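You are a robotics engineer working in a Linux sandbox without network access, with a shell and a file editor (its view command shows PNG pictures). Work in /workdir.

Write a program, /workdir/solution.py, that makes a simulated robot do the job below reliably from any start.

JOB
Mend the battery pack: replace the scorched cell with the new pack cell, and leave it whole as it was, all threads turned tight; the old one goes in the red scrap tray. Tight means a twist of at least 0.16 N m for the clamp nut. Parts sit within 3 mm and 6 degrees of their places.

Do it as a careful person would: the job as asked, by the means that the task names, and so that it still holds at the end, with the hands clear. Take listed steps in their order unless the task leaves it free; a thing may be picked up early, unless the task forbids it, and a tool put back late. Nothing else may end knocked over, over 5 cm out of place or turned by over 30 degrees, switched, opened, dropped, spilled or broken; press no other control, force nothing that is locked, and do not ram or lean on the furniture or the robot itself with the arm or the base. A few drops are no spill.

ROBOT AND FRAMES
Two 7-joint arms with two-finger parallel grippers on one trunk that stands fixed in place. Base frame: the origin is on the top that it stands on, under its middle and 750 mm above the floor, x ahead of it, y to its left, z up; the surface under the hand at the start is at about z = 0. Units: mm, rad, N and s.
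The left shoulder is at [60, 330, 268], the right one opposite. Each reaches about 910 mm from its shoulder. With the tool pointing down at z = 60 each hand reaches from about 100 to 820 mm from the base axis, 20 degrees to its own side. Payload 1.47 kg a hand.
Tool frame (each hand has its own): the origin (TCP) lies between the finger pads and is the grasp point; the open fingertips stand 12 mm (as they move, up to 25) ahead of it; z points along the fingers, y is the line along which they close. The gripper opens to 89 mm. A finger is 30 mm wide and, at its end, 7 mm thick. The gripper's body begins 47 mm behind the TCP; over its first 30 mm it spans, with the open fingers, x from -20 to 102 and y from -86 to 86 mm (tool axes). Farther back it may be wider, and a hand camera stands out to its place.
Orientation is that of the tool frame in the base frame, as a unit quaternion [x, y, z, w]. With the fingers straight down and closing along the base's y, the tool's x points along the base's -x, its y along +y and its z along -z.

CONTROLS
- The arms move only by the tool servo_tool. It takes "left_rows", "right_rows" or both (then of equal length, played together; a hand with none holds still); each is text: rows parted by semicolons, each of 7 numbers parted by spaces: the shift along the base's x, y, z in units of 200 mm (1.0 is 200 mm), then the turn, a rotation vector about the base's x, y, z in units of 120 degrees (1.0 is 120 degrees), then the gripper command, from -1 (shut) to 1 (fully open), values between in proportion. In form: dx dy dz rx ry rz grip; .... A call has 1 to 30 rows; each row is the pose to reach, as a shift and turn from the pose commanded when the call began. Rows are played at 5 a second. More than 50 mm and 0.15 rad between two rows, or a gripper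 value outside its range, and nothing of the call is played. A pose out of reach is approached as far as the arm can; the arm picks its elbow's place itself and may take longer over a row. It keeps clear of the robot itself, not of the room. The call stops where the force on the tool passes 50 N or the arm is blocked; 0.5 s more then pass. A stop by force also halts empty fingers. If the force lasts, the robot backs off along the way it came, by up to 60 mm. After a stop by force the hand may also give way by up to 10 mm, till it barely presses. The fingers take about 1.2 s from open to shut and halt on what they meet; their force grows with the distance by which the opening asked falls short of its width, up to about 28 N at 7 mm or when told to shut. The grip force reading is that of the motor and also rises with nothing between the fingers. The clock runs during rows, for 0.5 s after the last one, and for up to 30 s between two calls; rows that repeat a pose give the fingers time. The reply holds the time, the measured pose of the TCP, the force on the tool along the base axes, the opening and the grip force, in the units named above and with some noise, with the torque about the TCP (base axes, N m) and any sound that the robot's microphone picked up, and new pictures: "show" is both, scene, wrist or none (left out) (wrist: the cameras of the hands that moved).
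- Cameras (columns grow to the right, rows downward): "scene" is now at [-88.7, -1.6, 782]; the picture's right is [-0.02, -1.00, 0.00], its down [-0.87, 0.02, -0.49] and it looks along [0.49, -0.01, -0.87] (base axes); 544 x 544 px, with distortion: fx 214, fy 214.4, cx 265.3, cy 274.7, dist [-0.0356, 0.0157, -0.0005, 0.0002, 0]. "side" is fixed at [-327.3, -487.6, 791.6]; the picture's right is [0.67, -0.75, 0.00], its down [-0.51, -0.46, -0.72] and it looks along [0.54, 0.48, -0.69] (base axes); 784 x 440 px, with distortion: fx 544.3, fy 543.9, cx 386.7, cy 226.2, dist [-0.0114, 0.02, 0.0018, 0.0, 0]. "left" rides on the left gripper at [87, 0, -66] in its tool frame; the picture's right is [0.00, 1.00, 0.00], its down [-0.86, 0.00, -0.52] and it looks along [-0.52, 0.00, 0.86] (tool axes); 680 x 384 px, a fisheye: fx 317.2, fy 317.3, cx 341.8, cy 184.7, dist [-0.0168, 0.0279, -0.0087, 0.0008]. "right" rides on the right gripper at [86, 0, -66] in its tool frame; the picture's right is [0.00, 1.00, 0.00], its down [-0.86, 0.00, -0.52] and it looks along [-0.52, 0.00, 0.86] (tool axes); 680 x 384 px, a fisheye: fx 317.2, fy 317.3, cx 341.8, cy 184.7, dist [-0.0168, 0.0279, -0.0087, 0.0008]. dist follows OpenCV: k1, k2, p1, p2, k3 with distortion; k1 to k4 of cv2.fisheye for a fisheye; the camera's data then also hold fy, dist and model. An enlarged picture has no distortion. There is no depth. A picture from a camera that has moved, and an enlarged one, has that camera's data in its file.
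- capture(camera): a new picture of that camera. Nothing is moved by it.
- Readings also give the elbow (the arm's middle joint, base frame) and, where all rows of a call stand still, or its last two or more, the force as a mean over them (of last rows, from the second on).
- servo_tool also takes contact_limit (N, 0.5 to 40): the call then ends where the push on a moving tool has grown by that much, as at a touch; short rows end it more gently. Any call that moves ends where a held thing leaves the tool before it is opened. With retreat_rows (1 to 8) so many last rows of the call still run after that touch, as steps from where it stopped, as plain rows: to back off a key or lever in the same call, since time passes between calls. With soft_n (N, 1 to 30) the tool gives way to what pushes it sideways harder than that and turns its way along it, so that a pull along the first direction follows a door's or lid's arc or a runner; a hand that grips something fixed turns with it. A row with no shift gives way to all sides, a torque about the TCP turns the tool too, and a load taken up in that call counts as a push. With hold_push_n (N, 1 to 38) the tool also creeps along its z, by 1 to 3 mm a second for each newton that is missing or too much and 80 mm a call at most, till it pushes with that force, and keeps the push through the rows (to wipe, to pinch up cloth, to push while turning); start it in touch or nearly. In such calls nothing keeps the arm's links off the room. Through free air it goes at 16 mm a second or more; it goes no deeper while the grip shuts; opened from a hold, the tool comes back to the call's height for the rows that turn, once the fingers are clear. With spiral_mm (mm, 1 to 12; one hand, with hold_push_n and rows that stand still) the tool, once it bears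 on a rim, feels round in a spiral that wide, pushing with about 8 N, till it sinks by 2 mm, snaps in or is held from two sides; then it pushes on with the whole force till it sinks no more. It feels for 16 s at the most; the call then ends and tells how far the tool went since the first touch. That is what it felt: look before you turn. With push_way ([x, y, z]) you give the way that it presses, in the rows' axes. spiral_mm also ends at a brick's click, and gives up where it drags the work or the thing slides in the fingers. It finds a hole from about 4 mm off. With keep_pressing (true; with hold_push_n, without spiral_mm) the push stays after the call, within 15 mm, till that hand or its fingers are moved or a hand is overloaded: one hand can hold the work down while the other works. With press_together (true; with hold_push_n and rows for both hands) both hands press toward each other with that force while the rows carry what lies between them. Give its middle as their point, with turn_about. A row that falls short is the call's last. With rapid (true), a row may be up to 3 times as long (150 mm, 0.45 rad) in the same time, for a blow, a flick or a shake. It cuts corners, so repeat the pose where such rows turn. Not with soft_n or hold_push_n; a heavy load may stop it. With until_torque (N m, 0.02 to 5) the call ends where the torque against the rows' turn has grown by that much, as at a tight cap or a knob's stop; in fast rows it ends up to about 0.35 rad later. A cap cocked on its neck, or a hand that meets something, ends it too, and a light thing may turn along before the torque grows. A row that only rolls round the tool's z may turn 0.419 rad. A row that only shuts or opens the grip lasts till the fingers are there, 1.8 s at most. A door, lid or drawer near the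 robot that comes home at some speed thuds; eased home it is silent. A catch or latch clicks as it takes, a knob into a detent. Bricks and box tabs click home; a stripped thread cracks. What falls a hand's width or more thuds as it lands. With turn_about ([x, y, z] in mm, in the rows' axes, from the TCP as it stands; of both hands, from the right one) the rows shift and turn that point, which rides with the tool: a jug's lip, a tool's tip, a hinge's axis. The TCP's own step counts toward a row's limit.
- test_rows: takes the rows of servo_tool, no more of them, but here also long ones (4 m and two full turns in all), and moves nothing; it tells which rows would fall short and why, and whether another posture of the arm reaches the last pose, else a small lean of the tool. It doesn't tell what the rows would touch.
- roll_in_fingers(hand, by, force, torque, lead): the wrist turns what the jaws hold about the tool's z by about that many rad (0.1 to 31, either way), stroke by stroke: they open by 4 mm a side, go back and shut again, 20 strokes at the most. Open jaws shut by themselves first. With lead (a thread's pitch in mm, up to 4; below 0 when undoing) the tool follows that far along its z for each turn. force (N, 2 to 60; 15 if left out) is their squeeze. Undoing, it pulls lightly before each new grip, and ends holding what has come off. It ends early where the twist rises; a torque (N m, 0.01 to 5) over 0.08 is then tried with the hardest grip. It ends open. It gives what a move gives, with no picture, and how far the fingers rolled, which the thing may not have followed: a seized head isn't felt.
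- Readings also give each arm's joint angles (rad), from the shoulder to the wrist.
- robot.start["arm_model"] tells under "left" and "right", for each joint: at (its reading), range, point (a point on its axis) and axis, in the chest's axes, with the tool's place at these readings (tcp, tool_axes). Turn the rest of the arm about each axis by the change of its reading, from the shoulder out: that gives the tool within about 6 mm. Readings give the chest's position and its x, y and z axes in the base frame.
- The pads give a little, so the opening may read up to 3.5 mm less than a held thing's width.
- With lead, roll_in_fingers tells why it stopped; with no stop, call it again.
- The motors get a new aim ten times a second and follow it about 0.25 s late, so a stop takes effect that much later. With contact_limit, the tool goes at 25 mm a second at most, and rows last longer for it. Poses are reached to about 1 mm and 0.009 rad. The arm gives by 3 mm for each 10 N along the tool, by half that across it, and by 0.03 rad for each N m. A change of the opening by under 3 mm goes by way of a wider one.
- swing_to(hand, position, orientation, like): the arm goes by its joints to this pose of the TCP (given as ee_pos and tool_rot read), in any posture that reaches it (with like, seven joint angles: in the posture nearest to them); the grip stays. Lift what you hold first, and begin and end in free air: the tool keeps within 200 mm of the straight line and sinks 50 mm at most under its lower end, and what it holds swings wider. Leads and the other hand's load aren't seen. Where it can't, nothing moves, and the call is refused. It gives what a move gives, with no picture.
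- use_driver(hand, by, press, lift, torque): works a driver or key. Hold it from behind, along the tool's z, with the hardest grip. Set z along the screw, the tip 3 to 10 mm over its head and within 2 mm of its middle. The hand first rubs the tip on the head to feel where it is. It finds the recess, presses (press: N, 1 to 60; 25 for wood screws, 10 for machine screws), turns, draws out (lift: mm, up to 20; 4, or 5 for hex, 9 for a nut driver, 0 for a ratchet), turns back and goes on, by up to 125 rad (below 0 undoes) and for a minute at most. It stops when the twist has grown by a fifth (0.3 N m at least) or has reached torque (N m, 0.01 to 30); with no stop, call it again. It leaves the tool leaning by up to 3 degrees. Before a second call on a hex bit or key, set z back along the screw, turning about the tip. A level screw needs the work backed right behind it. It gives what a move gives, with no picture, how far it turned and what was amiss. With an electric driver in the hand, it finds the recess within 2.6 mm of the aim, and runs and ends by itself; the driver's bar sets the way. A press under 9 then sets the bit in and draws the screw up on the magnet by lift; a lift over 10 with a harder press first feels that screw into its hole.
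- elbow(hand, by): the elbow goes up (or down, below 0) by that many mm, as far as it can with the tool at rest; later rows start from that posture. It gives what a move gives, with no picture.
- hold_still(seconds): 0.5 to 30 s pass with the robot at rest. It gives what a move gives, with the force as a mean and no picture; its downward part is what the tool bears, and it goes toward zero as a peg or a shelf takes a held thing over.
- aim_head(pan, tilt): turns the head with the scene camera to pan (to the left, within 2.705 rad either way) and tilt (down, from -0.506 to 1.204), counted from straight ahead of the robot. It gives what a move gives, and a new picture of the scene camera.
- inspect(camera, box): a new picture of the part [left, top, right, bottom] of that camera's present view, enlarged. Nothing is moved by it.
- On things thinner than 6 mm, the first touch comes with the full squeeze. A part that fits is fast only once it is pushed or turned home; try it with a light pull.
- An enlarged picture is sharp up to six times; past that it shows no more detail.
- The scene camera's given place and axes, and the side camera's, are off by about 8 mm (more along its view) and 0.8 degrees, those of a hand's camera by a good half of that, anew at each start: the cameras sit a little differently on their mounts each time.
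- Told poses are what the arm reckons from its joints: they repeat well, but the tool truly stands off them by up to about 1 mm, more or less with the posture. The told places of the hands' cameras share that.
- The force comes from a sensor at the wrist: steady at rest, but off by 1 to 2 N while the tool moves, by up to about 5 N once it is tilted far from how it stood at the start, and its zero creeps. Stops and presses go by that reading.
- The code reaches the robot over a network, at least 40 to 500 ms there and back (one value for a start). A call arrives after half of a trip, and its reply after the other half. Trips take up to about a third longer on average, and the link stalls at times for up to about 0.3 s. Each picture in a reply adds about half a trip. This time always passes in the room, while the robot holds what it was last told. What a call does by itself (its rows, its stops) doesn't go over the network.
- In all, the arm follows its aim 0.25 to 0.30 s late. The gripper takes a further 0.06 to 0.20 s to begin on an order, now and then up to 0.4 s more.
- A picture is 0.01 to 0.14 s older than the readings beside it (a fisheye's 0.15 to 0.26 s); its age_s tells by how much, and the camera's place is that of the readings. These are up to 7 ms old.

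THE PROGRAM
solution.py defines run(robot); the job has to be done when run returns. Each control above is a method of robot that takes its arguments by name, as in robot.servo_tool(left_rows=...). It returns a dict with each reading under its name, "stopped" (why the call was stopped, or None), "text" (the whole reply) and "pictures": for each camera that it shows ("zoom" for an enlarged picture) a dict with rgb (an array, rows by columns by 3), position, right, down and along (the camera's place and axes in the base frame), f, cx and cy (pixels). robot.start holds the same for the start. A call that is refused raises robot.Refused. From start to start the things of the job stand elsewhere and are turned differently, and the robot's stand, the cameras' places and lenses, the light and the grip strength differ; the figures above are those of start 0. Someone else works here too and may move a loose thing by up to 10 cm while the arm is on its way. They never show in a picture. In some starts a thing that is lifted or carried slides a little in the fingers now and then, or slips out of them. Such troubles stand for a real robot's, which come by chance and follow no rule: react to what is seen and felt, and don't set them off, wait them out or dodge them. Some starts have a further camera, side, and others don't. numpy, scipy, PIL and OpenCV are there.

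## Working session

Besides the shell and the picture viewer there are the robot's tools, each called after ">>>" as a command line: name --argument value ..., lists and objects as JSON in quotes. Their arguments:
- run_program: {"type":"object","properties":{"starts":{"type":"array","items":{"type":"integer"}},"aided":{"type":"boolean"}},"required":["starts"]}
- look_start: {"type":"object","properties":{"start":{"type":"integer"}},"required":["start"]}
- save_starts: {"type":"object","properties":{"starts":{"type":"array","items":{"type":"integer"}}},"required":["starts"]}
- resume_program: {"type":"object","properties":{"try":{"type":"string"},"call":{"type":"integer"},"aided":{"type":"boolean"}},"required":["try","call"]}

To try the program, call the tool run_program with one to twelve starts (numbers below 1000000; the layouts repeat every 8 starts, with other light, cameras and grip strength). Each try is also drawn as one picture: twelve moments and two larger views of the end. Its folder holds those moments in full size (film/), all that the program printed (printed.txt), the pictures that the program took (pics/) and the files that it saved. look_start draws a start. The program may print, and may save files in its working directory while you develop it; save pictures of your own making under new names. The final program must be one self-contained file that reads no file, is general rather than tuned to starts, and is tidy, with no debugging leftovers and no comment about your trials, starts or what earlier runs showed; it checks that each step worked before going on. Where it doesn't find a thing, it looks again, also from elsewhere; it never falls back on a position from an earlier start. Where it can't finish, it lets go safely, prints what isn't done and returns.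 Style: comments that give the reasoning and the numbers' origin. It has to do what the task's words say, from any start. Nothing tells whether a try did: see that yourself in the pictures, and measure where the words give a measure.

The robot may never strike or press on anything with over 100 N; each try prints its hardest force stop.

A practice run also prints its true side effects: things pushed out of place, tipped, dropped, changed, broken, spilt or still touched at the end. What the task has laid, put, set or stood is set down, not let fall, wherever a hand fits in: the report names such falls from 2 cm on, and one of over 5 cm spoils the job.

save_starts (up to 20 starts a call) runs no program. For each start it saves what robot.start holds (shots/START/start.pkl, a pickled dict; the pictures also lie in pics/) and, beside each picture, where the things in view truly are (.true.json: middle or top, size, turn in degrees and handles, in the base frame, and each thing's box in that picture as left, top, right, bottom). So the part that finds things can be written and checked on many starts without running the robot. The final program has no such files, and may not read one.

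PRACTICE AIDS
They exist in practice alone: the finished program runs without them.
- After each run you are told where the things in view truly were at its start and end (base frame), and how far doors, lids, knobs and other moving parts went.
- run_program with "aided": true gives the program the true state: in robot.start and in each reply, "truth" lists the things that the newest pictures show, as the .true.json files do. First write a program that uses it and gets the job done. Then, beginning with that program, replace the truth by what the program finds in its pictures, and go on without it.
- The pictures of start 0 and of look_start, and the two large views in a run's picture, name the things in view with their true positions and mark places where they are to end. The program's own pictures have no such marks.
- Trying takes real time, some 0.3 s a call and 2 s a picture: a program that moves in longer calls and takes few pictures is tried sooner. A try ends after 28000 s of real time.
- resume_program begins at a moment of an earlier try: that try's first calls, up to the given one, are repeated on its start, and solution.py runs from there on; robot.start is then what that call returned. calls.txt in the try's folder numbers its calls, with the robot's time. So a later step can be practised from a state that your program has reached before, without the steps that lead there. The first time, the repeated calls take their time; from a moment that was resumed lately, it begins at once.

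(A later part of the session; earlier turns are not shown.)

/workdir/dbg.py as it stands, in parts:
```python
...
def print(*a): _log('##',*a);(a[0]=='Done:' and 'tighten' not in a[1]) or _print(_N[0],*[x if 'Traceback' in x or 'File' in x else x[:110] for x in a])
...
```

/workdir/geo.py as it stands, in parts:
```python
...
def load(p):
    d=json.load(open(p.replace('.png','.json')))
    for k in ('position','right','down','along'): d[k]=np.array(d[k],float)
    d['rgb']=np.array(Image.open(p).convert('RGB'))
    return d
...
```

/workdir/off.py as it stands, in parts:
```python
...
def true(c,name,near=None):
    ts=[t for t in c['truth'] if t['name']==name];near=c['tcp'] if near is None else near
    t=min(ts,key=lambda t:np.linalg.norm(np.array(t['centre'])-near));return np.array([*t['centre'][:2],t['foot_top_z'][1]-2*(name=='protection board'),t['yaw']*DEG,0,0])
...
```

```bash
cd /workdir && sed -n 1,440p src/e_job.py
```

```text
# ------------------------------------------------------------------- the job

ATTEMPTS = 9
STROKE = 180 * DEG                      # from the wrist's end of roll to where the camera nears the other arm
NUT_PULL = 2.5                          # N: a nut that bears this pull is on its thread
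WIDE_LEAN = 20 * DEG                    # the hand's camera looks back at the fingers; leaning lets it see ahead too
TIGHT = 0.16                            # N m, as the job asks
# A level hand reaches this far to the other arm's side, and clears the pack and the leaflet.
MEETING = np.array([230.0, 110.0, 340.0])


def finger_drop(lean):
    """From the TCP down to the fingers' lowest corner."""
    return FINGERTIP * np.cos(lean) + FINGER_HALF * abs(np.sin(lean))


def grip_stance(thing, heading, lean, depth, play, shift=0):
    """The stance in which the fingers' lowest corner reaches `depth` down the thing's sides, `shift` along it."""
    corner = FINGER_HALF * np.cos(lean) - FINGERTIP * abs(np.sin(lean))
    # Leaning fingers hold near that corner, but 7 mm within their edge.
    place = thing.pose[:3] + turn_of(thing.pose).apply([shift, 0, 0])
    place -= np.sign(lean) * max(7 - corner, 0) * towards(heading)
    return Stance(*place + (finger_drop(lean) - depth) * UP, heading, lean, thing.shape.width + play)


def grips_on(thing, arm, play):
    """All the ways to take a loose thing, as (how awkward it is, stance)."""
    turns = range(0, 360, 15) if thing.round else (0, 180)
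    shifts = [0] if thing.round else np.linspace(-0.37, 0.37, 7) * thing.shape.length
    # A tall thing is taken by its top; for anything else the fingers nearly reach the table.
    lowest = min(thing.height + thing.shape.width / 2 * abs(np.sin(thing.pose[5])), thing.pose[2])
    depth = min(lowest - 1.3, 15)
    for turn, shift, lean in itertools.product(turns, shifts, (0, -10, -20, -30, -35, -40, 15, 30)):
        heading = arm.easiest(thing.pose[3] - arm.plain_twist + turn * DEG, thing.pose)
        awkward = 1.7 * abs(lean - thing.best_lean) + abs(shift)
        awkward += 5 * abs(heading - arm.aim.heading) if thing.round else turn / 3
        yield awkward, grip_stance(thing, heading, lean * DEG, depth, play, shift)


def touches_on(thing, arm):
    """The stances that set the shut fingertips on a flat thing, the plainest first."""
    edge = turn_of(thing.pose).apply([0, thing.shape.width / 2 - 3, 0])
    shifts = np.array([0, -0.2, 0.2, -0.35, 0.35, -0.44, 0.44]) * thing.shape.length
    headings = arm.easiest(thing.pose[3] + COMPASS, thing.pose)
    for lean, side, shift, heading in itertools.product((0, 15, -15, 30, -30, 45, 55), (0, -1, 1), shifts, headings):
        touch = grip_stance(thing, heading, lean * DEG, 0, -thing.shape.width, shift)
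        yield Stance(*touch.point + side * edge, *touch[3:])


def turned(stance, angle):
    """A stance turned along the posts' thread."""
    return stance._replace(heading=stance.heading + angle).raised(angle / (2 * np.pi) * PITCH)


class Job:
    def __init__(self, robot):
        self.robot = robot
        self.arms = [Arm(robot, 'left'), Arm(robot, 'right')]
        self.arm = self.arms[0]         # one arm works at a time, the other is at rest
        self.spacer, self.plates, self.tray = make_spacer(), make_plates(), make_tray()
        self.nuts = [make_nut('left nut', POST), make_nut('right nut', -POST)]
        self.cells = self.old_cell, self.new_cell = make_scorched_cell(), make_new_cell()
        self.room = Room(self.arms, [*make_frame(), self.spacer, *self.plates, *self.nuts, *self.cells, self.tray])
        self.tight_top = {}             # the height of each nut as it was found, by touch
        self.tried = []                 # grips and touches on the thing at hand that have not got it

    def steps(self):
        """All there is to do, in its order, as (words, action, arguments)."""
        return [('finding the pack', self.get_ready),
                *((f'looking round with the {arm.side} hand', self.survey, arm) for arm in self.arms),
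                ('finding the new cell and the red tray', self.find_the_rest),
                *((f'taking off the {t.name}', self.take_off, t) for t in self.nuts + self.plates[::-1]),
                ('finding the scorched cell', self.find_scorched_cell),
                ('putting the scorched cell in the red tray', self.scrap, self.old_cell),
                *((f'fitting the {t.name}', self.install, t) for t in [self.new_cell] + self.plates),
                *((f'screwing on the {t.name}', self.screw_on, t) for t in self.nuts[::-1]),
                ('tightening the nuts', self.tighten)]

    def persist(self, action, *arguments):
        """Does a step, and does it over where it has not worked."""
        lost = None
        for attempt in range(ATTEMPTS):
            try:
                if attempt:
                    self.back_off()
                if self.arm.wound_up:
                    self.arm.unwind()
                if lost:
                    self.look_for(lost)
                    lost = None
                return action(*arguments)
            except Misfit as trouble:
                print(f'Trying again: {trouble}')
                if isinstance(trouble, Lost):
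                    lost = trouble.thing
        raise Stuck(f'it did not work in {ATTEMPTS} attempts')

    def back_off(self):
        """Frees the hand: what it holds is parked, anything else is let go."""
        arm = self.arm
        if arm.load:
            self.lift_load(max(POST_TOP + 12 + arm.load.height - arm.load_pose()[2], 10))
            self.park()
            self.see_pack()
            return
        if arm.stance.opening > 3:
            arm.set_opening(min(arm.stance.opening + 8, 60))
        arm.move(arm.aim.raised(40), step=8, strict=False)

    def travel(self, goal):
        way = self.room.route(self.arm, goal)
        if not way:
            raise Misfit(f'there is no way for the {self.arm.side} hand')
        self.arm.move(*way, pause=1)

    def use(self, arm):
        """Changes arms. Each reckons places a little differently, so it glances at the pack for itself."""
        if arm is not self.arm:
            self.travel(self.arm.rest)
            self.arm, layer = arm, self.top_layer()
            self.travel(self.above(layer, layer.pose))
            if self.sight(layer, arm.look(), layer.pose, 110):
                self.place_pack(layer.pose)

    def gets_to(self, arm, *stances):
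        """The working arm may be in the other's way, so it is taken to its rest before that one is tested."""
        if arm is not self.arm and apart(self.arm.aim, self.arm.rest) > 10:
            self.travel(self.arm.rest)
        return self.room.leads_to(arm, *stances)

    @property
    def other_arm(self):
        return self.arms[self.arm is self.arms[0]]

    def nearest_arm(self, place):
        return min(self.arms, key=lambda arm: apart(arm.shoulder, place))

    def arm_for(self, place):
        """The working arm goes on, unless it is empty and the place is well over on the other's side."""
        beyond = -place[1] * np.sign(self.arm.shoulder[1])
        return self.arm if self.arm.load or beyond < 70 else self.nearest_arm(place)

    # Finding things

    def get_ready(self):
        for arm in self.arms:
            arm.unwind()
        self.find_pack_and_leaflet()

    def survey(self, arm):
        self.arm = arm
        self.calibrate()
        self.travel(arm.ready._replace(lean=WIDE_LEAN, opening=88))
        self.room.surveys[arm.side] = view = arm.look()
        for thing in (self.tray, self.new_cell):
            if thing.pose is None:
                self.sight(thing, view, arm.ready, 240)
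        self.travel(arm.rest)

    def find_the_rest(self):
        """Nothing is taken apart before all that the job needs has been seen."""
        for thing in (self.tray, self.new_cell):
            if thing.pose is None:
                self.locate(thing)

    def find_pack_and_leaflet(self):
        """By the head's camera, to within some 20 mm."""
        lid, drawing = self.plates[-1], make_drawing()
        for pan, tilt in ((0, 1.2), (0, 0.95), (0.5, 1.1), (-0.5, 1.1)):
            view = View(self.robot.aim_head(pan=pan, tilt=tilt)['pictures']['scene'])
            for pose in rough_poses(view, lid, (250, 0), lid.seat, 250):
                # The true lid has a nut on either end.
                ends = [at(pose[:3] + nut.station * towards(pose[3]), nut.seat - 3) for nut in self.nuts]
                blue = [at(pose[:3] + x * towards(pose[3]), lid.seat) for x in (-35, 0, 35)]
                if not min(view.share('blue', p, 8) for p in blue) > 0.6 > max(view.share('blue', p, 6) for p in ends):
                    continue
                for place in rough_poses(view, drawing, (250, 0), drawing.height, 250):
                    if apart(place, pose) > 90:
                        self.place_pack([*pose[:3], np.pi / 2 + wrap(pose[3] - np.pi / 2, np.pi)])
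                        self.room.drawing = place[:2]
                        return
        raise Stuck('the pack and its leaflet are not to be seen')

    def calibrate(self):
        """Finds how the hand's camera sits on its mount, from six views of the closed pack.

        As told, it is some 5 mm and 0.5 degrees off; the holes allow 1 mm.
        """
        arm, lid = self.arm, self.plates[-1]
        rims, views, poses, before = self.rims_of(lid), [], [], lid.pose
        for shift, z, turn in ((0, 310, 0), (0, 195, 0), (45, 195, 80), (-45, 195, 80), (0, 195, 150), (0, 310, 150)):
            heading = arm.easiest(lid.pose[3], lid.pose, np.pi)
            place = lid.pose[:3] + shift * towards(heading)
            place[0] = max(place[0], 105)       # the open hand passes the mast from here on
            self.travel(Stance(*at(place, z), heading - np.sign(heading) * turn * DEG, 0, 70))
            view, spread = arm.look(), (10, 10, 10, 0.1, 0, 0)
            guesses = [pose for error in (-8, 8) for pose in rough_poses(view, lid, lid.pose, lid.seat + error, 110, 2)
                       if apart(pose, self.room.drawing) > 70]
            pose, _ = best_fit(view, rims, guesses + [lid.pose], spread)
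            views.append(arm.zoom(view, lid, pose))
            pose, quality = fit_pose(views[-1], rims, pose, spread)
            if quality < SEEN:
                raise Misfit('the lid is not clearly seen')
            pose[3] = lid.pose[3] + wrap(pose[3] - lid.pose[3], np.pi)
            poses.append(pose)
            self.place_pack(pose)
        pose, arm.fix, quality = mounting(views, poses, Outline(rims), lid.seat)
        if quality < SEEN:
            arm.fix = np.zeros(6)
            raise Misfit('the views of the pack do not agree')
        self.place_pack(pose)
        # What the head's camera got wrong about the pack, it got wrong about the leaflet too.
        if apart(pose, before) < 35:
            self.room.drawing = self.room.drawing + (pose - before)[:2]

    def seat_of(self, thing):
        pack = self.spacer.pose
        return np.array([*at(pack[:3] + thing.station * towards(pack[3]), thing.seat), pack[3], 0, 0])

    def along_pack(self, arm):
        return arm.easiest(self.spacer.pose[3] - arm.plain_twist, self.spacer.pose)

    def place_pack(self, pose):
        self.spacer.pose = np.array(pose)
        for thing in self.room.things:
            if thing.in_pack:
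                thing.pose = self.seat_of(thing)

    def top_layer(self):
        return [layer for layer in [self.spacer] + self.plates if layer.in_pack][-1]

    def rims_of(self, thing):
        """The nuts hide the ends of the lid, and stand in for them."""
        nuts = [nut for nut in self.nuts if nut.in_pack and thing is self.plates[-1]]
        return [*thing.rims, *(NUT_RIM._replace(x=nut.station, z=NUT_RIM.z + nut.height) for nut in nuts)]

    def see_pack(self):
        """Looks where the pack is now (it is loose), and that its top layer lies as it should."""
        layer = self.top_layer()
        view = self.locate(layer)
        self.place_pack(layer.pose)
        return view

    def levels(self, thing, place, reach=0):
        """The heights at which the top of a level thing can be, within `reach` of that place."""
        if thing.in_pack:
            return [thing.seat]
        levels = [thing.height]
        if (thing is self.new_cell and thing.round) or (thing is not self.tray and self.tray.covers(place)):
            # A plate is too long to reach a tray's floor.
            levels.append(thing.height + (self.tray.height if thing in self.plates else TRAY_FLOOR))
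        if thing is not self.tray and self.spacer.covers(place, 30 + reach):
            tops = [] if thing in self.cells else [max(self.top_layer().seat, CELL_TOP), POST_TOP]
            levels += [z + thing.height for z in [BASE_TOP] + tops]
        return levels

    def highest(self, thing, pose):
        """How high a loose thing can lie there; a cloth or another part may prop it up by 35 mm."""
        return max(self.levels(thing, pose)) + 35 + thing.shape.length / 2 * abs(np.sin(pose[4]))

    def sight(self, thing, view, centre, span, least=0):
        """Looks for a thing in a view. Notes its pose and returns how well it fits, or 0 if it is not there."""
        rims, last = self.rims_of(thing), thing.pose
        turning = 0 if thing.round else 0.1
        colour = rims[0].colour
        alike = {'red': [self.tray], 'orange': self.plates[:1]}.get(colour, []) if thing.fallen else []
        view.overlook(alike, colour)
        heights = {round(z / 25): z for z in self.levels(thing, centre, span / 3)[::-1]}.values()
        possible = functools.partial(self.has_room, thing)
        blots = [blot for z in heights for blot in rough_poses(view, thing, centre, z, span, 3, possible)]
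        blots.sort(key=lambda blot: apart(blot, centre))
        if last is not None and possible(last):
            blots.append(last)
        # One small or narrow outline by itself is more easily matched by chance.
        slight = thing in self.nuts or thing.tipped or (thing.round and thing.fallen)
        best = least = max(least, 0.5 if slight else SEEN)
        for blot in blots:
            close = self.arm.zoom(view, thing, blot).overlook(alike, colour)
            guesses = [blot] + rough_poses(close, thing, blot, blot[2], 10, 1)
            if last is not None and apart(last, blot) < 25:
                guesses.append(last * [1, 1, 1, 1, 0, 0])
            pose, quality = best_fit(close, rims, guesses, (5, 5, 5, turning, 0, 0))
            level = min(self.levels(thing, pose), key=lambda z: abs(z - pose[2]))
            if abs(level - pose[2]) < (0.06 if thing.tipped else 0.035) * (close.origin[2] - level):
                # The line of sight is surer than the distance along it.
                pose[:3] += (pose[:3] - close.origin) * (level - pose[2]) / (pose[2] - close.origin[2])
                pose, quality = fit_pose(close, rims, pose, (5, 5, 0, turning, 0, 0), reaches=(2, 1.5))
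            elif thing.in_pack or not level < pose[2] < self.highest(thing, pose):
                quality = 0
            # A loose plate may lie askew on something. On empty table, only a shadow makes it look so.
            if (thing in self.plates and not thing.in_pack
                    and quality < (SEEN if self.room.empty(thing.outline_at(pose), thing) else 0.7)):
                guesses = [blot + [*(close.origin - blot[:3]) * nearer, 0, pitch, 0]
                           for nearer in (0.03, 0.08) for pitch in (-0.2, 0, 0.2)]
                askew, better = best_fit(close, rims, guesses, (8, 8, 10, turning, 0.2, 0.2))
                if 0.8 * better > max(quality, SEEN) and thing.height < askew[2] < self.highest(thing, askew):
                    pose, quality = askew, better
            if quality > best and possible(pose):
                if last is not None and np.cos(pose[3] - last[3]) < 0:
                    pose[3:] = pose[3] + np.pi, -pose[4], -pose[5]
                thing.pose, best = pose, quality
            if best > SURE:
                break
        return best if best > least else 0

    def spot(self, thing, view, centre, span):
        """As `sight`, for a thing that may have fallen over. It takes the form that fits best."""
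        best, found = 0, thing.forms[0]
        for form in thing.forms:
            thing.assume(form)
            quality = self.sight(thing, view, centre, span, best)
            if quality:
                best, found = quality, form
            if best > SURE or thing.in_pack or not thing.fallen:
                break
        thing.assume(found)
        return best

    def has_room(self, thing, pose):
        """If not, what shows there is something else: a print on the leaflet, the robot, the thing's twin."""
        spine = np.outer([-0.5, 0, 0.5], towards(pose[3])) * (thing.shape.length - thing.shape.width)
        sharing = self.old_cell if thing is self.tray else self.tray
        heights = self.room.height(pose[:3] + spine, -3, thing, sharing)
        return thing.in_pack or (heights.min() < pose[2] - 3 and heights[1] < pose[2] + 30)

    def above(self, thing, place, height=90, lean=0):
        """The stance from which to look down on a thing: along it if it is a plate, short of it by a wall."""
        arm = self.arm
        along = place is thing.pose and not thing.round and thing is not self.tray
        wanted = arm.easiest(place[3] - arm.plain_twist, place) if along else arm.aim.heading
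        opening = 0 if arm.load else min(thing.shape.width + 20, 56)
        options = []
        for short, heading in itertools.product((0, 60), arm.easiest(wanted + COMPASS, place)):
            stance = Stance(*place[:3] + height * UP - short * towards(arm.bearing(place)), heading, lean, opening)
            lift = max(self.room.lift(arm, stance, 12)[0] + 8, 0)
            awkward = 10 * abs(heading - wanted) + 8 * abs(heading - arm.bearing(place))
            options.append((lift + awkward + 500 * along * abs(np.sin(heading - wanted)) + 10 * short,
                            stance.raised(lift)))
        return min(options)[1]

    def lookouts(self, thing):
        """Brings the hand to one place after another from which the thing may show."""
        last = thing.pose
        places = [np.array([x, side * y, 0]) for x, y in ((120, 130), (230, 330), (420, 330), (250, 520), (450, 540))
                  for side in (-1, 1)]
        places.sort(key=lambda place: apart(place, self.arm.aim if last is None else last))
        looks = [] if last is None else [(last, 90, 0, 110), (last, 250, WIDE_LEAN, 220)]
        looks += [(place, 330, WIDE_LEAN, 240) for place in places if not thing.in_pack]
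        for place, height, lean, span in looks:
            self.use(self.arm_for(place))
            stance = self.above(thing, place, height, lean)
            if self.room.route(self.arm, stance):
                self.travel(stance)
                yield place, span

    def locate(self, thing):
        """Finds a thing, and returns a view of it from straight above."""
        for centre, span in self.lookouts(thing):
            for _ in range(3):
                view = self.arm.look()
                if not self.spot(thing, view, centre, span):
                    break
                stance, aim = self.above(thing, thing.pose), self.arm.aim
                if np.linalg.norm(stance.point - aim.point) < 12 and abs(stance.heading - aim.heading) < 0.15:
                    return view
                self.use(self.arm_for(thing.pose))
                self.travel(self.above(thing, thing.pose))
                centre, span = thing.pose, 110
        raise Stuck(f'the {thing.name} is nowhere to be seen')

    def look_for(self, thing):
        """Finds a part that was lost. Over the pack, it may have fallen into its seat."""
        if thing in self.cells and apart(thing.pose, self.seat_of(thing)) < 10:
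            # Too little shows of a cell in its hole.
            thing.in_pack = abs(self.touch(thing, 30) - thing.seat) < 2
        if not thing.in_pack:
            thing.fallen = True
            self.locate(thing)
            thing.in_pack = np.linalg.norm((thing.pose - self.seat_of(thing))[:3]) < 3

    def find_scorched_cell(self):
        """It is the one without a white cap."""
        view, cell = self.see_pack(), self.old_cell
        caps = []
        for cell.station in CELL_STATIONS:
            caps.append(view.paleness(self.seat_of(cell)[:3], 5))
        darkest, second = np.argsort(caps)[:2]
        if caps[darkest] > 0.6 * caps[second]:
            raise Misfit('no cell looks scorched')
        cell.station = self.new_cell.station = CELL_STATIONS[darkest]
        cell.pose = self.seat_of(cell)

    # Taking things up and putting them down

    def times_tried(self, stances):
        gaps = np.abs(np.reshape(stances, (-1, 1, 6)) - np.reshape(self.tried, (-1, 6)))
        return (gaps[..., :4] < (25, 25, 25, 0.3)).all(2).sum(1)

    def plan_grip(self, thing, fuss):
        """The arm and stance that take a loose thing most plainly (which counts `fuss` times) and with most room."""
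        options = []
        for arm, (play, margin, extra) in itertools.product(self.arms, ((14, 3, 0), (7, 3, 14), (6, 0, 250))):
            costs, grips = zip(*grips_on(thing, arm, play))
            costs = fuss * np.array(costs) + 5 * self.room.risk(grips) + extra + 150 * (arm is not self.arm)
            costs += 80 * self.times_tried(grips) + (230 if self.tried else 16) * self.room.cramps(grips)
            clear = self.room.lift(arm, grips, margin, thing) < 1
            options += [(costs[i], arm, grips[i]) for i in np.flatnonzero(clear)]
        for _, arm, grip in sorted(options, key=lambda option: option[0]):
            if self.gets_to(arm, grip):
                # A shadow looks like a thing in the survey, so a cramped grip gets a try. Each miss asks for more room.
                misses = sum(thing.covers(stance.point, 10) for stance in self.tried)
                if misses and self.room.cramps([grip._replace(opening=grip.opening + 14 * misses)])[0]:
                    self.draw_out(thing)
                return arm, grip
        self.draw_out(thing)
        raise Misfit(f'no hand got round the {thing.name}')

    def drags(self, thing):
        """The ways, as (arm, stances), in which shut fingers can drag a thing to where it can be gripped."""
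        room, ways = self.room, list(self.room.ways_out(thing))
        for arm in (self.arm, self.other_arm):
            grips, touches = [grip for _, grip in grips_on(thing, arm, 14)], np.array(list(touches_on(thing, arm)))
            touches = touches[(room.lift(arm, touches, 3, thing) < 1) & (self.times_tried(touches) == 0)]
            for way in ways:
                if np.all((room.lift(arm, grips + way[-1], 6, thing) > 1) | room.cramps(grips + way[-1])):
                    continue
                # A plate follows a touch on its leading half; from behind, it would swing round.
                ahead = (touches - thing.pose) @ way[-1] / np.linalg.norm(way[-1])
                for touch in touches[ahead > -FINGER_HALF]:
                    stances = [Stance(*stance) for stance in touch + way]
                    if room.lift(arm, stances, 3, thing).max() < 1 and self.gets_to(arm, *stances):
                        yield arm, stances

    def draw_out(self, thing):
        """Drags a flat thing out of a corner, if it can. Under 6 N, the fingertips hold it better than the table."""
        if thing.height > thing.shape.length:
            return
        for arm, stances in self.drags(thing):
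            self.use(arm)
            self.tried.append(stances[0])
```

```bash
cd /workdir && sed -n 440,848p src/e_job.py
```

```text
            self.tried.append(stances[0])
            self.reach_down(stances[0].raised(8))
            arm.press(6)
            arm.move(*(stance._replace(z=arm.aim.z) for stance in stances),
                     step=4, strict=False, hold_push_n=6, push_way=[0, 0, -1])
            arm.forget_aim()
            thing.pose[:2] += (arm.aim.point - stances[0].point)[:2]
            self.back_off()
            self.see_pack()             # the thing may have nudged it
            raise Misfit(f'the {thing.name} had to be dragged clear first')

    def pick_up(self, thing, fuss=1):
        view = self.locate(thing)
        if thing is self.plates[-1] and thing.fallen and not thing.tipped:
            thing.tipped = 180 * shows_feet(self.arm.zoom(view, thing, thing.pose), thing.pose)
        arm, grip = self.plan_grip(thing, fuss)
        self.use(arm)
        planned = thing.pose
        self.travel(grip.raised(35))
        # From so near, what has fallen over or is seen aslant has no clear outline; there the grip has to tell.
        if thing.round or not (thing.fallen or grip.lean):
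            if not self.sight(thing, arm.look(), planned, 60) or apart(thing.pose, planned) > 6:
                raise Misfit(f'the {thing.name} has been moved')
        turn = 0 if thing.round else wrap(thing.pose[3] - planned[3], np.pi)
        self.tried.append(grip)
        self.take(thing, Stance(*grip.point + (thing.pose - planned)[:3], grip.heading + turn, *grip[4:]), 35)
        self.tried.clear()

    def fetch(self, thing):
        """Takes a loose thing so that it can be fitted. From an awkward place, it is first moved to a better one."""
        for fuss in range(1, 6):
            self.pick_up(thing, fuss)
            if thing is self.new_cell:
                if not thing.tipped:
                    return
                self.find_cap()
            offset, twist, lean = self.arm.hold
            # A nut turns about the tool's axis. A plate goes back the same way round as it came off.
            square = abs(offset[0]) < 3 + thing.shape.length / 16 and abs(lean) < (2 if thing.round else 12) * DEG
            right_way = thing.round or np.cos(twist - self.arm.plain_twist) > 0
            if thing is self.new_cell:
                if square and right_way:
                    self.turn_over(thing)
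                    return self.use(self.other_arm)
            elif square and thing.tipped:
                self.turn_over(thing)
            elif square and right_way:
                return
            elif not (thing.round or thing.tipped) and self.room.parking_place(self.arm) is None:
                return                  # with no good place to lay it down, it has to go in as it is held
            self.park()
            self.see_pack()
        raise Misfit(f'the {thing.name} cannot be taken as it has to be')

    def find_cap(self):
        """A lying cell is held the right way round if its white end faces the camera; the other end is orange."""
        arm, cell, pose = self.arm, self.arm.load, self.arm.load_pose()
        end = pose[:3] + cell.shape.length / 2 * towards(arm.aim.heading) - cell.height / 2 * UP
        orange = arm.zoom(arm.look(), cell, pose).share('orange', end, 4)
        arm.hold = arm.hold._replace(twist=arm.plain_twist - np.pi * (orange > 0.7))

    def turn_over(self, part):
        """Rights a part: it is held on end, and the other hand takes it by its top.

        That hand keeps a cell. A plate it turns between the opened fingers, and gives it back.
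        """
        arm, helper = self.arm, self.other_arm
        place = MEETING * [1, np.sign(helper.shoulder[1]), 1]
        heading, (offset, twist, lean), proper = arm.bearing(place), arm.hold, part.forms[0]
        thickness, width, length = sorted([proper.height, *proper.shape[:2]])
        overlap = min(length / 2 + offset[0] - FINGER_HALF - 4, 20)
        level = Stance(*place, heading, lean + np.pi / 2, 0)
        self.travel(level._replace(lean=0))
        # The helper closes across the part's thickness.
        after = helper.easiest(heading + np.pi / 2, place, np.pi)
        before = helper.easiest(after + part.tipped * DEG, place, 2 * part.tipped * DEG)
        if part is self.new_cell:
            before = helper.easiest(heading, place)     # so near, the two cameras have to face away from each other
        waiting = helper.ready._replace(z=MEETING[2] + 135, opening=40)
        try:
            arm.settle(level)
            middle = arm.load_pose()[:3] + part.height / 2 * towards(heading)
            grip = Stance(*middle + (length / 2 + FINGERTIP - overlap) * UP, before, 0, waiting.opening)
            helper.move(waiting, grip._replace(z=waiting.z), pause=2)
            met = helper.feel(grip, 4)
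            helper.set_opening(0)
            if met or abs(helper.stance.opening - thickness) > 3.5:
                raise Misfit(f'the {helper.side} hand did not get hold of the {part.name}')
            arm.load = None
            part.assume(proper)
            arm.set_opening(width + 25)
            if part is self.new_cell:
                helper.load, helper.hold = part, Hold((FINGERTIP - overlap) * UP, 0, 0)
                return
            depth = FINGERTIP + 1.3 - thickness
            helper.move(helper.aim._replace(heading=after), pause=1)
            arm.move(Stance(*middle - (depth + thickness / 2) * towards(heading), *arm.aim[3:]), pause=1)
            arm.set_opening(0)
            arm.load, arm.hold = part, Hold(depth * UP, twist, lean)
        finally:
            if not helper.load:
                helper.set_opening(waiting.opening)
            helper.move(helper.aim._replace(z=waiting.z), waiting, helper.rest)
            arm.move(level._replace(lean=0))

    def reach_down(self, grip):
        self.travel(grip.raised(25))
        self.arm.settle(grip.raised(25))
        if self.arm.feel(grip, 4) and self.arm.stance.z > grip.z + 2:
            raise Misfit('the fingers met something on their way down')

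    def take(self, thing, grip, height):
        self.reach_down(grip)
        self.arm.grasp(thing)
        self.lift_load(height)

    def lift_load(self, height):
        arm, thing = self.arm, self.arm.load
        # The heaviest plate weighs 1.4 N, and the posts rub a little.
        if not arm.lift_out(height, NUT_PULL if thing in self.nuts else 5):
            arm.release()
            raise Lost(thing, 'is caught on the pack')

    def measure_hold(self):
        """Looks how the load sits in the fingers now; tells whether it showed clearly."""
        arm, thing = self.arm, self.arm.load
        expected = arm.load_pose()
        view = arm.zoom(arm.look(), thing, expected)
        slid = [expected + [*arm.turn.apply([x, 0, z]), 0, 0, 0] for x in (-4, 0, 4) for z in range(-8, 9, 4)]
        tilted = [guess + [0, 0, 0, 0, tilt, 0] for guess in slid[::2] for tilt in (-0.15, 0, 0.15)]
        quality = SEEN
        # Depth and tilt show poorly in one view, so a change is believed only if it fits much better.
        for guesses, shift, tilt in (([expected], 0.7, 0), (slid, 3, 0), (tilted, 3, 0.1)):
            spread = (shift, shift, shift, 0 if thing.round else 0.01, tilt, 0)
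            pose, better = best_fit(view, thing.rims, guesses, spread, reaches=(3, 2, 1.5, 1.5))
            if 0.75 * better > quality:
                arm.note_hold(pose)
                quality = better
        return quality > SEEN

    def set_down(self, pose):
        arm, thing = self.arm, self.arm.load
        self.travel(arm.stance_for(pose).raised(35))
        # A plate may have tipped in the fingers; nuts and cells hang straight.
        if thing in self.plates:
            self.measure_hold()
        goal = arm.stance_for(pose)
        arm.move(goal.raised(25))
        # A plate that hangs askew by 10 degrees touches 12 mm early.
        if not arm.feel(goal.raised(-12), 2.5, step=2) or arm.stance.z > goal.z + (8 if thing.round else 20):
            self.room.blocks.append((disc(30), pose))
            raise Misfit(f'the {thing.name} did not come to stand where it should')
        arm.release()
        arm.move(arm.aim.raised(30), step=10)

    def park(self):
        """The new cell goes back to where it stood, anything else to a free place."""
        load, later = self.arm.load, [plate for plate in self.plates if plate.in_pack and self.old_cell.in_pack]
        if load is self.new_cell and load.pose[2] >= load.forms[0].height:
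            return self.set_down(load.pose)
        # When the table is full, a corner of the hand may reach over the cloths and flat things on
        # the red tray's side. On the other side stand tall ones.
        low = self.arm is self.nearest_arm(self.tray.pose)
        for others, risk in ((later, 0), (later, 4), ([], 0), ([], 12)) if low else [([], 0)]:
            pose = self.room.parking_place(self.arm, others, risk)
            if pose is not None:
                return self.set_down(pose)
        raise Stuck(f'there is no free place for the {load.name}')

    # Opening the pack

    def take_off(self, thing):
        if thing.in_pack:
            # The parts are parked on the side where the scorched cell has to go.
            self.use(self.nearest_arm(self.tray.pose))
            self.see_pack()
            if thing in self.nuts:
                self.unscrew(thing)
            else:
                grip = grip_stance(thing, self.along_pack(self.arm), 0, thing.height - 1, 8)
                self.take(thing, grip, POST_TOP + 12 + thing.height - thing.seat)
        else:
            self.pick_up(thing)
        self.park()
        self.locate(thing)

    def scrap(self, cell):
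        if cell.in_pack:
            self.use(self.nearest_arm(self.tray.pose))
            self.see_pack()
            # The spacer leaves 11 mm of the cell free. The lean lets the hand work near its own shoulder.
            self.take(cell, grip_stance(cell, self.along_pack(self.arm), -20 * DEG, 9.5, 8), 75)
        elif not self.tray.holds(cell):
            self.pick_up(cell, 2)
        if self.arm.load:
            self.locate(self.tray)
            self.set_down(self.place_in_tray())
        self.locate(self.tray)
        self.locate(cell)
        if not self.tray.holds(cell):
            raise Misfit(f'the {cell.name} is not in the {self.tray.name}')

    def place_in_tray(self):
        arm, cell, tray = self.arm, self.arm.load, self.tray.pose
        spots = [tray[:3] + turn_of(tray).apply([x, y, 0]) for x in (0, -12, 12, -24, 24) for y in (0, -9, 9)]
        # A lying cell and the fingers beside it fit in up to 0.6 rad askew.
        lengthwise = [tray[3] + turn + skew for skew in (0, -0.3, 0.3, -0.6, 0.6) for turn in (0, np.pi)]
        headings = arm.bearing(tray) + np.array([0, -1, 1]) if cell.round else lengthwise
        poses = np.array([[*at(spot, TRAY_FLOOR + cell.height), way, 0, 0] for way in headings for spot in spots])
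        lifts = self.room.lift(arm, [arm.stance_for(pose) for pose in poses], 8)
        for pose in poses[np.argsort(np.maximum(lifts, self.tray.height), kind='stable')][:45]:
            if self.room.leads_to(arm, arm.stance_for(pose)):
                return pose
        raise Misfit(f'the hand does not get into the {self.tray.name} with this grip')

    # Closing the pack

    def install(self, thing):
        if not thing.in_pack:
            self.fetch(thing)
            self.insert(thing)
        self.see_pack()

    def bring_over(self, thing, heading):
        """Holds the load exactly over its seat, just higher than the posts. Returns the stance in the seat."""
        arm, seat = self.arm, self.seat_of(thing)
        seat[3] = heading
        lift = POST_TOP + 6 + thing.height - thing.seat
        self.travel(arm.stance_for(seat).raised(lift + 10))
        if not self.measure_hold():
            raise Misfit(f'the {thing.name} does not show clearly in the fingers')
        arm.settle(arm.stance_for(seat).raised(lift))
        return arm.stance_for(seat)

    def insert(self, thing):
        arm = self.arm
        goal = self.bring_over(thing, self.along_pack(arm) if thing.round else self.spacer.pose[3])
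        # The fingers meet the spacer some 4 mm before a cell is home; it sinks the rest by itself.
        home = max(goal.z, SPACER_TOP + finger_drop(goal.lean))
        for _ in range(8):
            before = arm.stance.z
            if not arm.feel(arm.aim._replace(z=home - 5), 5, step=2):
                raise Misfit(f'the {thing.name} has missed the pack')
            if arm.stance.z < home + 2.5:
                break
            # Only a part that is held up is moved about; one that is on the posts would drag the pack.
            if arm.stance.z > before - 1.5:
                arm.press(7, spiral_mm=4)
        else:
            raise Misfit(f'the {thing.name} does not go in')
        arm.release()
        thing.in_pack, thing.pose = True, self.seat_of(thing)
        arm.move(arm.aim.raised(30), step=10)
        if thing.round and abs(self.touch(thing) - thing.seat) > 2:
            raise Stuck(f'the {thing.name} has not sunk into its seat')

    def touch(self, thing, reach=13):
        """The height of a part's top in the pack, felt with the shut fingers from `reach` over its seat."""
        arm, seat = self.arm, self.seat_of(thing)
        stance = Stance(*seat[:3] + FINGERTIP * UP, self.along_pack(arm), 0, 0)
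        self.travel(stance.raised(reach + 5)._replace(opening=arm.aim.opening))
        arm.set_opening(0)
        arm.settle(stance.raised(reach))
        arm.feel(stance.raised(-5), 3, step=1)
        top = arm.stance.z - FINGERTIP
        arm.move(stance.raised(reach + 5))
        return top

    # The nuts

    def at_nut(self, nut, top, side):
        """The open hand round the head of a nut, wound to one side of its stroke."""
        seat = self.seat_of(nut)
        heading = self.arm.bearing(seat) / 8 + side * STROKE / 2
        return Stance(*at(seat, top + FINGERTIP - 12), heading, 0, nut.shape.width + 8)

    def stroke(self, nut, angle):
        """Takes a new grip and turns the nut by `angle` (above 0 undoes it), following the thread."""
        arm = self.arm
        start = self.at_nut(nut, 0, -np.sign(angle))._replace(z=arm.aim.z)
        shut = start._replace(opening=0)
        arm.move(start._replace(heading=arm.aim.heading), start, shut, turned(shut, angle))
        if arm.stance.opening < nut.shape.width - 6:
            nut.in_pack = False
            raise Lost(nut, 'has left its post')

    def let_go_of(self, nut):
        self.arm.set_opening(nut.shape.width + 8)
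        self.arm.move(self.arm.aim.raised(25), step=10)

    def top_of(self, nut):
        top = self.touch(nut)
        if top < nut.seat - 3.5:
            nut.in_pack = False
            raise Lost(nut, 'is not on its post')
        return top

    def unscrew(self, nut):
        arm = self.arm
        top = self.top_of(nut)
        self.tight_top.setdefault(nut, top)
        grip = self.at_nut(nut, top, -1)
        self.reach_down(grip)
        # The thread holds for about seven turns; the post's tip has none.
        for count in range(1, 22):
            self.stroke(nut, STROKE)
            risen = top - self.tight_top[nut] + count * STROKE / (2 * np.pi) * PITCH
            if risen > 6.5 and arm.lift_out(20, NUT_PULL):
                nut.pose[2] = top + arm.stance.z - grip.z
                arm.take_over(nut)
                return
        raise Misfit(f'the {nut.name} does not come off')

    def start_thread(self, nut):
        arm = self.arm
        goal = self.bring_over(nut, self.at_nut(nut, 0, 1).heading)
        if not arm.feel(goal.raised(2), 4, step=1):
            raise Misfit(f'the {nut.name} has missed its post')
        # The post's pointed tip centres the nut, which sinks by 4 mm to the thread.
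        arm.press(4)
        if arm.load_pose()[2] - nut.height > POST_TOP - 1.5:
            raise Misfit(f'the {nut.name} does not slip over its post')
        start = Stance(*arm.stance.point, *goal[3:])
        arm.move(start, turned(start, -STROKE))
        arm.load, nut.in_pack, nut.pose = None, True, self.seat_of(nut)
        for _ in range(2):
            self.stroke(nut, -STROKE)
        if arm.lift_out(20, NUT_PULL):
            arm.load, nut.in_pack = nut, False
            raise Misfit(f'the {nut.name} has not caught its thread')
        self.let_go_of(nut)

    def screw_on(self, nut):
        """Leaves the nut 1 mm short: drawn down alone, it would lever up the lid's other end."""
        if not nut.in_pack:
            self.fetch(nut)
            self.start_thread(nut)
        for _ in range(3):
            self.see_pack()
            top = self.top_of(nut)
            angle = (top - self.tight_top[nut] - 0.7) / PITCH * 2 * np.pi
            if angle < np.pi:
                return
            self.reach_down(self.at_nut(nut, top, 1))
            count = int(angle / STROKE) + 1
            for _ in range(count):
                self.stroke(nut, -angle / count)
            self.let_go_of(nut)
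        raise Misfit(f'the {nut.name} does not go down its thread')

    def tighten(self):
        # The first nut is tried again once the second bears on the lid as well.
        for nut in self.nuts + self.nuts[:1]:
            self.see_pack()
            self.draw_tight(nut)
            self.let_go_of(nut)
        for nut in self.nuts:
            if abs(self.touch(nut) - self.tight_top[nut]) > 2:
                raise Stuck(f'the {nut.name} is tight, but not at the height that it had')
        self.see_pack()

    def draw_tight(self, nut):
        """Turns on in small steps, and no further than needed.

        The twist grows over the last half turn. A single reading is off by up to
        0.1 N m, so the mean of the last few has to exceed TIGHT by a safe margin.
        """
        arm, readings = self.arm, [0.0] * 16
        grip = self.at_nut(nut, self.tight_top[nut] + 2.5, 1)
        self.reach_down(grip)
        for _ in range(6):
            self.stroke(nut, -0.01)
            # 2 mm lower the arm bears down with 5 N, which keeps the loose pack from turning along.
            arm.move(arm.aim.raised(-2))
            end = arm.aim.heading - STROKE + 0.3
            while arm.aim.heading > end:
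                arm.move(turned(arm.aim, -0.12 if max(readings[-3:]) > 0.12 else -0.3))
                readings.append(arm.twist - arm.idle_twist)
                if any(np.mean(readings[-n:]) > TIGHT + margin for n, margin in ((3, 0.11), (6, 0.08), (16, 0.04))):
                    return
            arm.set_opening(grip.opening)
            arm.move(arm.aim._replace(z=grip.z))
        raise Stuck(f'the {nut.name} does not get tight')

    def finish(self):
        """Leaves the hands empty and clear of the work."""
        try:
            self.back_off()
        except (Misfit, Stuck):
            if self.arm.load:
                self.arm.feel(self.arm.aim._replace(z=FINGERTIP))
                self.arm.release()
        self.travel(self.arm.rest)


def run(robot):
    job = Job(robot)
    steps = job.steps()
    try:
        while steps:
            job.persist(*steps[0][1:])
            print('Done:', steps.pop(0)[0])
    except Exception as reason:         # whatever it was, the hands still have to let go
        print(f'Giving up: {reason}')
        print('Not done:', '; '.join(step[0] for step in steps))
    try:
        job.finish()
    except (Misfit, robot.Refused) as reason:
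        print(f'Not done: taking the hand back to its rest ({reason})')
```

```bash
cd /workdir && cat t43.py; ls shots | head -30; python3 - <<'E'
import json,glob
for d in sorted(glob.glob('shots/*'))[:10]:
    for f in glob.glob(d+'/pics/*scene*.true.json'):
        t=json.load(open(f))
        items=t if isinstance(t,list) else t.get('things',t)
        if isinstance(items,dict): items=[dict(name=k,**v) for k,v in items.items()]
        print(d,[(i['name'],i.get('middle') or i.get('top')) for i in items if 'flange' in i['name']])
E
```

```text
from t9 import *
import collections
def setup(d,upto,k,pose,grip,form=0):
    r,j=job('runs/'+d,upto);a=j.arm=j.arms[0];t=j.plates[k];t.in_pack=False;t.assume(t.forms[form]);t.pose=np.array([*pose[:3],pose[3]*DEG,0,0])
    a.stance=a.aim=Stance(*grip[:3],grip[3]*DEG,grip[4]*DEG,0);a.turn=attitude(a.aim);a.take_over(t);a.stance=a.aim=a.aim.raised(35)
    return r,j,a,t
C=[('073_start118',148,3,(174,-53,10,65.4),(158.5,-87,28.2,-114.6,15)),('073_start122',440,0,(228,-255,18,166.7),(178,-243.6,29.8,-13.3,15),1)]
if __name__=='__main__':
  ims=[]
  for c in C:
    r,j,a,t=setup(*c)
    for risk in (0,4,12):
        P=list(j.room.free_places(a,t,risk,True));print(c[0],risk,len(P),sum(bool(j.room.admits(a,a.stance_for(p).raised(8),6,risk)) for p in P),j.room.parking_place(a,[],risk),[(*p[:2].round().tolist(),round(p[3]/DEG)) for p in P[:4]])
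    g=np.stack(np.meshgrid(np.arange(600,-100,-2.),np.arange(650,-750,-2.),0,indexing='ij'),-1)[:,:,0]
    im=np.dstack([j.room.bare(g)*200]*3).astype(np.uint8);im[j.room.height(g,0,t)>0]=(200,60,60);ims.append(im)
  sheet(ims,1)
0
1
10
11
12
13
14
15
3
4
5
6
7
8
9
shots/0 []
shots/1 []
shots/10 []
shots/11 []
shots/12 []
shots/13 []
shots/14 []
shots/15 []
shots/3 []
shots/4 []
```

```bash
cd /workdir && cat src/a_parts.py
```

```text
"""Mend the battery pack.

The pack is a stack on two threaded posts: four cells in a spacer, then a bus
bar, a pad, a board and a lid, clamped by two nuts. The program takes the nuts
and the plates off and parks them on free table, stands the scorched cell in the
red tray, puts the new one in its place and builds the stack up again.

Each thing is looked at just before it is touched and measured again in the
fingers before it is fitted, since things may be moved, slide or slip out.
Lengths are in mm and angles in rad, in the base frame unless said otherwise.
"""
import functools
import itertools
from collections import namedtuple

import cv2
import numpy as np
from scipy.optimize import least_squares
from scipy.spatial.transform import Rotation

UP = np.array([0.0, 0.0, 1.0])
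DEG = np.pi / 180
COMPASS = np.arange(0, 360, 30) * DEG


class Stuck(Exception):
    """The job cannot go on."""


class Misfit(Exception):
    """A step has not worked, but may with a new look and a new grip."""


class Lost(Misfit):
    """A part has left the fingers before its time and has to be looked for."""

    def __init__(self, thing, how):
        super().__init__(f'the {thing.name} {how}')
        self.thing = thing


def wrap(angle, period=2 * np.pi):
    return (angle + period / 2) % period - period / 2


def at(place, z):
    return np.array([place[0], place[1], z], float)


def towards(heading):
    return np.array([np.cos(heading), np.sin(heading), 0.0])


def apart(a, b):
    return float(np.hypot(a[0] - b[0], a[1] - b[1]))


# ------------------------------------------------------------------ the parts

class Shape(namedtuple('Shape', 'length width corner')):
    """A rectangle with round corners; a disc where all of it is corner."""

    def distance(self, x, y):
        """Signed distance from the outline, negative inside."""
        a = np.abs(x) - self.length / 2 + self.corner
        b = np.abs(y) - self.width / 2 + self.corner
        outside = np.hypot(np.maximum(a, 0), np.maximum(b, 0))
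        return outside + np.minimum(np.maximum(a, b), 0) - self.corner

    def outline(self):
        """Points round the outline, and the outward direction at each."""
        half = np.array([self.length / 2 - self.corner, self.width / 2 - self.corner, 0])
        normals = [towards(a) for a in np.arange(7.5, 360, 15) * DEG]
        cores = [np.sign(n) * half for n in normals]
        for along, across, spacing in ((0, 1, 5), (1, 0, 2)):
            for s in np.linspace(-1, 1, int(2 * half[along] / spacing)):
                for side in (-1, 1):
                    normals.append(side * np.eye(3)[across])
                    cores.append((normals[-1] + s * np.eye(3)[along]) * half)
        return np.array(cores) + self.corner * np.array(normals), np.array(normals)


def disc(diameter):
    return Shape(diameter, diameter, diameter / 2)


# A thing's pose is (x, y, z, heading, pitch, roll): the middle of its top face
# and the turn of its long axis. It is described to the cameras in two ways.
# A Patch serves the rough search: at height z the colour fills the band `has`
# and is missing from the band `lacks` (distances from the shape's outline).
# A Rim serves the exact fit: the outline of a face of that colour at (x, z),
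# with an upright wall of the same colour reaching `wall` below it. For a
# `barrel`, it is the cut along the axis of a lying cylinder.
Patch = namedtuple('Patch', 'colour shape z has lacks', defaults=(0, (-99, 0), (1, 7)))
Rim = namedtuple('Rim', 'colour shape wall x z barrel', defaults=(0, 0, 0, False))
# A way in which a thing may rest, `tipped` over by so many degrees.
Form = namedtuple('Form', 'shape height patches rims tipped', defaults=(0,))


class Thing:
    def __init__(self, name, shape, height, patches=(), rims=(), seat=None, station=0.0):
        self.name = name
        self.forms = [Form(shape, height, patches, rims)]
        self.assume(self.forms[0])
        self.seat = seat                # height of its top when it is in the pack
        self.station = station          # its place along the pack
        self.in_pack = seat is not None
        self.fallen = False             # only then can it have any but its first form
        self.best_lean = 0              # of the hand that takes it from the table, in degrees
        self.pose = None                # where it was last seen or put

    def assume(self, form):
        self.shape, self.height, self.patches, self.rims, self.tipped = form

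    @property
    def round(self):
        return self.shape.length == self.shape.width

    def outline_at(self, pose, margin=0):
        points, normals = self.shape.outline()
        return turn_of(pose).apply(points + margin * normals) + pose[:3]

    def covers(self, place, margin=0):
        return self.shape.distance(*turn_of(self.pose).inv().apply(place[:3] - self.pose[:3])[:2]) < margin

    def holds(self, thing):
        """Whether the other thing is within this one, and not resting on top of it."""
        return self.covers(thing.pose, -8) and thing.pose[2] - thing.height < self.pose[2] - 3


# Sizes and heights are measured on the parts themselves.
POST = 64.0                             # from the pack's middle to a post
POST_TOP = 118.0
CELL_TOP = 75.0
SPACER_TOP = 64.0
BASE_TOP = 10.0
CELL_STATIONS = (-39.0, -13.0, 13.0, 39.0)
PITCH = 1.0                             # of the posts' thread
TRAY_FLOOR = 4.0
MESH = 16.0                             # the hand is tested for room at points so far apart; a post counts as so thick
CELL_CAP = disc(14.2)                   # the white end of a sound cell, 1.3 mm under its pole
NUT_RIM = Rim('dark', disc(25.6), 8.5, z=-0.5)


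def on_edge(plate, colour):
    (length, width, corner), height = plate.shape, plate.height
    edge = Shape(length - corner, height, 1)
    return Form(edge, width, [Patch(colour, edge, -3, lacks=(9, 15))], [Rim(colour, edge, width)], 90)


def make_plate(name, colour, shape, height, seat):
    plate = Thing(name, shape, height, [Patch(colour, shape)], [Rim(colour, shape, 6)], seat)
    plate.forms.append(on_edge(plate, colour))
    return plate


def make_board():
    """It is black, with a green print on top."""
    shape, green = Shape(146, 34, 7), Shape(100.5, 28.2, 0.5)
    board = Thing('protection board', shape, 8, [Patch('green', green)], [Rim('green', green, z=0.5)], 97)
    board.forms += [on_edge(board, 'dark'), Form(shape, 11, [Patch('dark', shape)], [Rim('dark', shape, 8)], 180)]
    return board


def make_plates():
    """From the lowest up."""
    return [make_plate('bus bar', 'copper', Shape(146, 18, 4), 6, 81),
            make_plate('pressure pad', 'red', Shape(146, 26, 6), 8, 89),
            make_board(),
            make_plate('lid', 'blue', Shape(150, 40, 6), 10, 107)]


def make_nut(name, station):
    # Seen aslant, the wall widens the black blot by up to 5 mm.
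    patch = Patch('dark', disc(26), -5, (-99, 0), (5, 10))
    return Thing(name, disc(26), 15, [patch], [NUT_RIM], 122, station)


def lying_cell(colour):
    """Its flanks mirror the table, so it looks a little slimmer than it is."""
    side = Shape(63, 17.2, 1)
    patch, rim = Patch(colour, side, -9, lacks=(4, 10)), Rim(colour, side, z=-9, barrel=True)
    return Form(side._replace(width=18), 18, [patch], [rim], 90)


def make_new_cell():
    patches = [Patch('orange', CELL_CAP, -1, (0, 2), (-99, -1)),
               Patch('orange', disc(18), -58, (-99, -2), (3, 9))]
    rims = [Rim('pale', CELL_CAP, z=-1.3), Rim('orange', disc(18), 63, z=-1.3)]
    cell = Thing('new cell', disc(18), 65, patches, rims, CELL_TOP)
    cell.forms.append(lying_cell('orange'))
    cell.in_pack = False
    return cell


def make_scorched_cell():
    """Its black skin mirrors what is round it, but its pole is always tarnished."""
    pole = disc(8)
    patches = [Patch('orange', pole, 0, (-99, -0.5), (1, 4)), Patch('pale', pole, -1, (1, 4), (-99, -0.5))]
    rims = [Rim('orange', pole, 1), Rim('pale', disc(17.2), z=-1.3)]
    cell = Thing('scorched cell', disc(18), 65, patches, rims, CELL_TOP)
    cell.forms.append(lying_cell('dark'))
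    cell.best_lean = -35                # the red tray is too near the shoulder for an upright hand
    return cell


def make_spacer():
    shape = Shape(146, 34, 6)
    patches = [Patch('light', shape, 0, (-6, 0)), Patch('orange', Shape(96, 18, 9), 6)]
    rims = [Rim('light', shape, 8)] + [Rim('pale', CELL_CAP, 0, x, 9.7) for x in CELL_STATIONS]
    return Thing('spacer', shape, 8, patches, rims, SPACER_TOP)


def make_frame():
    """The rest of the pack, which only has to be kept clear of."""
    return [Thing('base', Shape(170, 90, 8), 20, seat=20),
            Thing('cells', Shape(96, 18, 9), 65, seat=CELL_TOP),
            *(Thing('post', disc(MESH), 110, seat=POST_TOP, station=x) for x in (-POST, POST))]


def make_tray():
    shape = Shape(130, 76, 8)
    return Thing('red tray', shape, 26, [Patch('red', shape, -8)], [Rim('red', shape, 20)])


def make_drawing():
    """The lid as the leaflet shows it from above; it tells where the leaflet stands."""
    shape = Shape(104, 28, 4)
    return Thing('leaflet', shape, 43, [Patch('blue', shape), Patch('dark', shape, 0, (3, 10), (-99, -3))])
```

```bash
cd /workdir && ls shots/1 shots/1/pics; python3 - <<'E'
import json,glob
f=glob.glob('shots/1/**/*.true.json',recursive=True);print(f)
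t=json.load(open(f[0]));print(str(t)[:600])
E
grep -rl flange --include=*.json --include=*.txt . | head
```

```text
shots/1:
pics
start.pkl

shots/1/pics:
000_left.json
000_left.png
000_left.true.json
000_right.json
000_right.png
000_right.true.json
000_scene.json
000_scene.png
000_scene.true.json
000_side.json
000_side.png
000_side.true.json
['shots/1/pics/000_side.true.json', 'shots/1/pics/000_scene.true.json', 'shots/1/pics/000_right.true.json', 'shots/1/pics/000_left.true.json']
{'time_s': 0.0, 'things': [{'name': 'battery pack base', 'centre': [131.0, 45.0, 59.0], 'size': [170.0, 90.0, 118.0], 'yaw': -83.0, 'tilt': 0, 'foot_top_z': [0.0, 118.0], 'box': [339, 239, 383, 307]}, {'name': 'pack cell', 'centre': [126.0, 83.0, 42.0], 'size': [18.0, 18.0, 65.0], 'yaw': -83.0, 'tilt': 0, 'foot_top_z': [10.0, 75.0]}, {'name': 'pack cell', 'centre': [129.0, 58.0, 42.0], 'size': [18.0, 18.0, 65.0], 'yaw': -83.0, 'tilt': 0, 'foot_top_z': [10.0, 75.0]}, {'name': 'pack cell', 'centre': [170.0, 326.0, 37.0], 'size': [18.0, 18.0, 65.0], 'yaw': -86.0, 'tilt': 0, 'foot_top_z': [4.0, 69
./runs/004_start3/printed.txt
./runs/016_start18/v041_parked_old.json
./runs/016_start18/v026_held_board.json
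./runs/016_start18/v062_done_pad.json
./runs/016_start18/v074_done_lid.json
./runs/016_start18/v037_top_cells.json
./runs/016_start18/v003_cal2left.json
./runs/016_start18/v048_over_new.json
./runs/016_start18/v012_held_nut.json
./runs/016_start18/v049_overz_new.json
```

```bash
cd /workdir && python3 - <<'E'
import json,glob
for s in (0,1,3,4,5,6,7,10):
    seen={}
    for f in glob.glob(f'shots/{s}/pics/*.true.json'):
        for t in json.load(open(f))['things']:
            c=t.get('centre') or t.get('top')
            seen[(t['name'],tuple(c))]=t
    print(s,[(k[0],k[1],t['size'],t['yaw']) for k,t in seen.items() if (s==0 or 'flange' in k[0] or k[1][0]<100) and 'pack' not in k[0]])
E
```

```text
0 [('cell spacer', (125.0, 43.0, 60.0), [146.0, 34.0, 8.0], -83.0), ('copper bus bar', (125.0, 43.0, 78.0), [146.0, 18.0, 6.0], -83.0), ('pressure pad', (125.0, 43.0, 85.0), [146.0, 26.0, 8.0], -83.0), ('protection board', (125.0, 43.0, 94.0), [146.0, 34.0, 11.0], -83.0), ('clamp nut', (118.0, 106.0, 114.0), [26.0, 26.0, 15.0], -83.0), ('clamp nut', (133.0, -21.0, 114.0), [26.0, 26.0, 15.0], -83.0), ('scorched cell', (127.0, 30.0, 42.0), [18.0, 18.0, 65.0], -83.0), ('red scrap tray', (200.0, -357.0, 4.0), [122.0, 68.0], -75.0), ('dust blower', (328.0, 335.0, 56.0), [47.0, 47.0, 112.0], -85.0), ('leaflet', (319.0, 2.0, 133.0), [420.0, 193.0, 265.0], -90.0)]
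1 []
3 []
4 []
5 []
6 []
7 []
10 []
```

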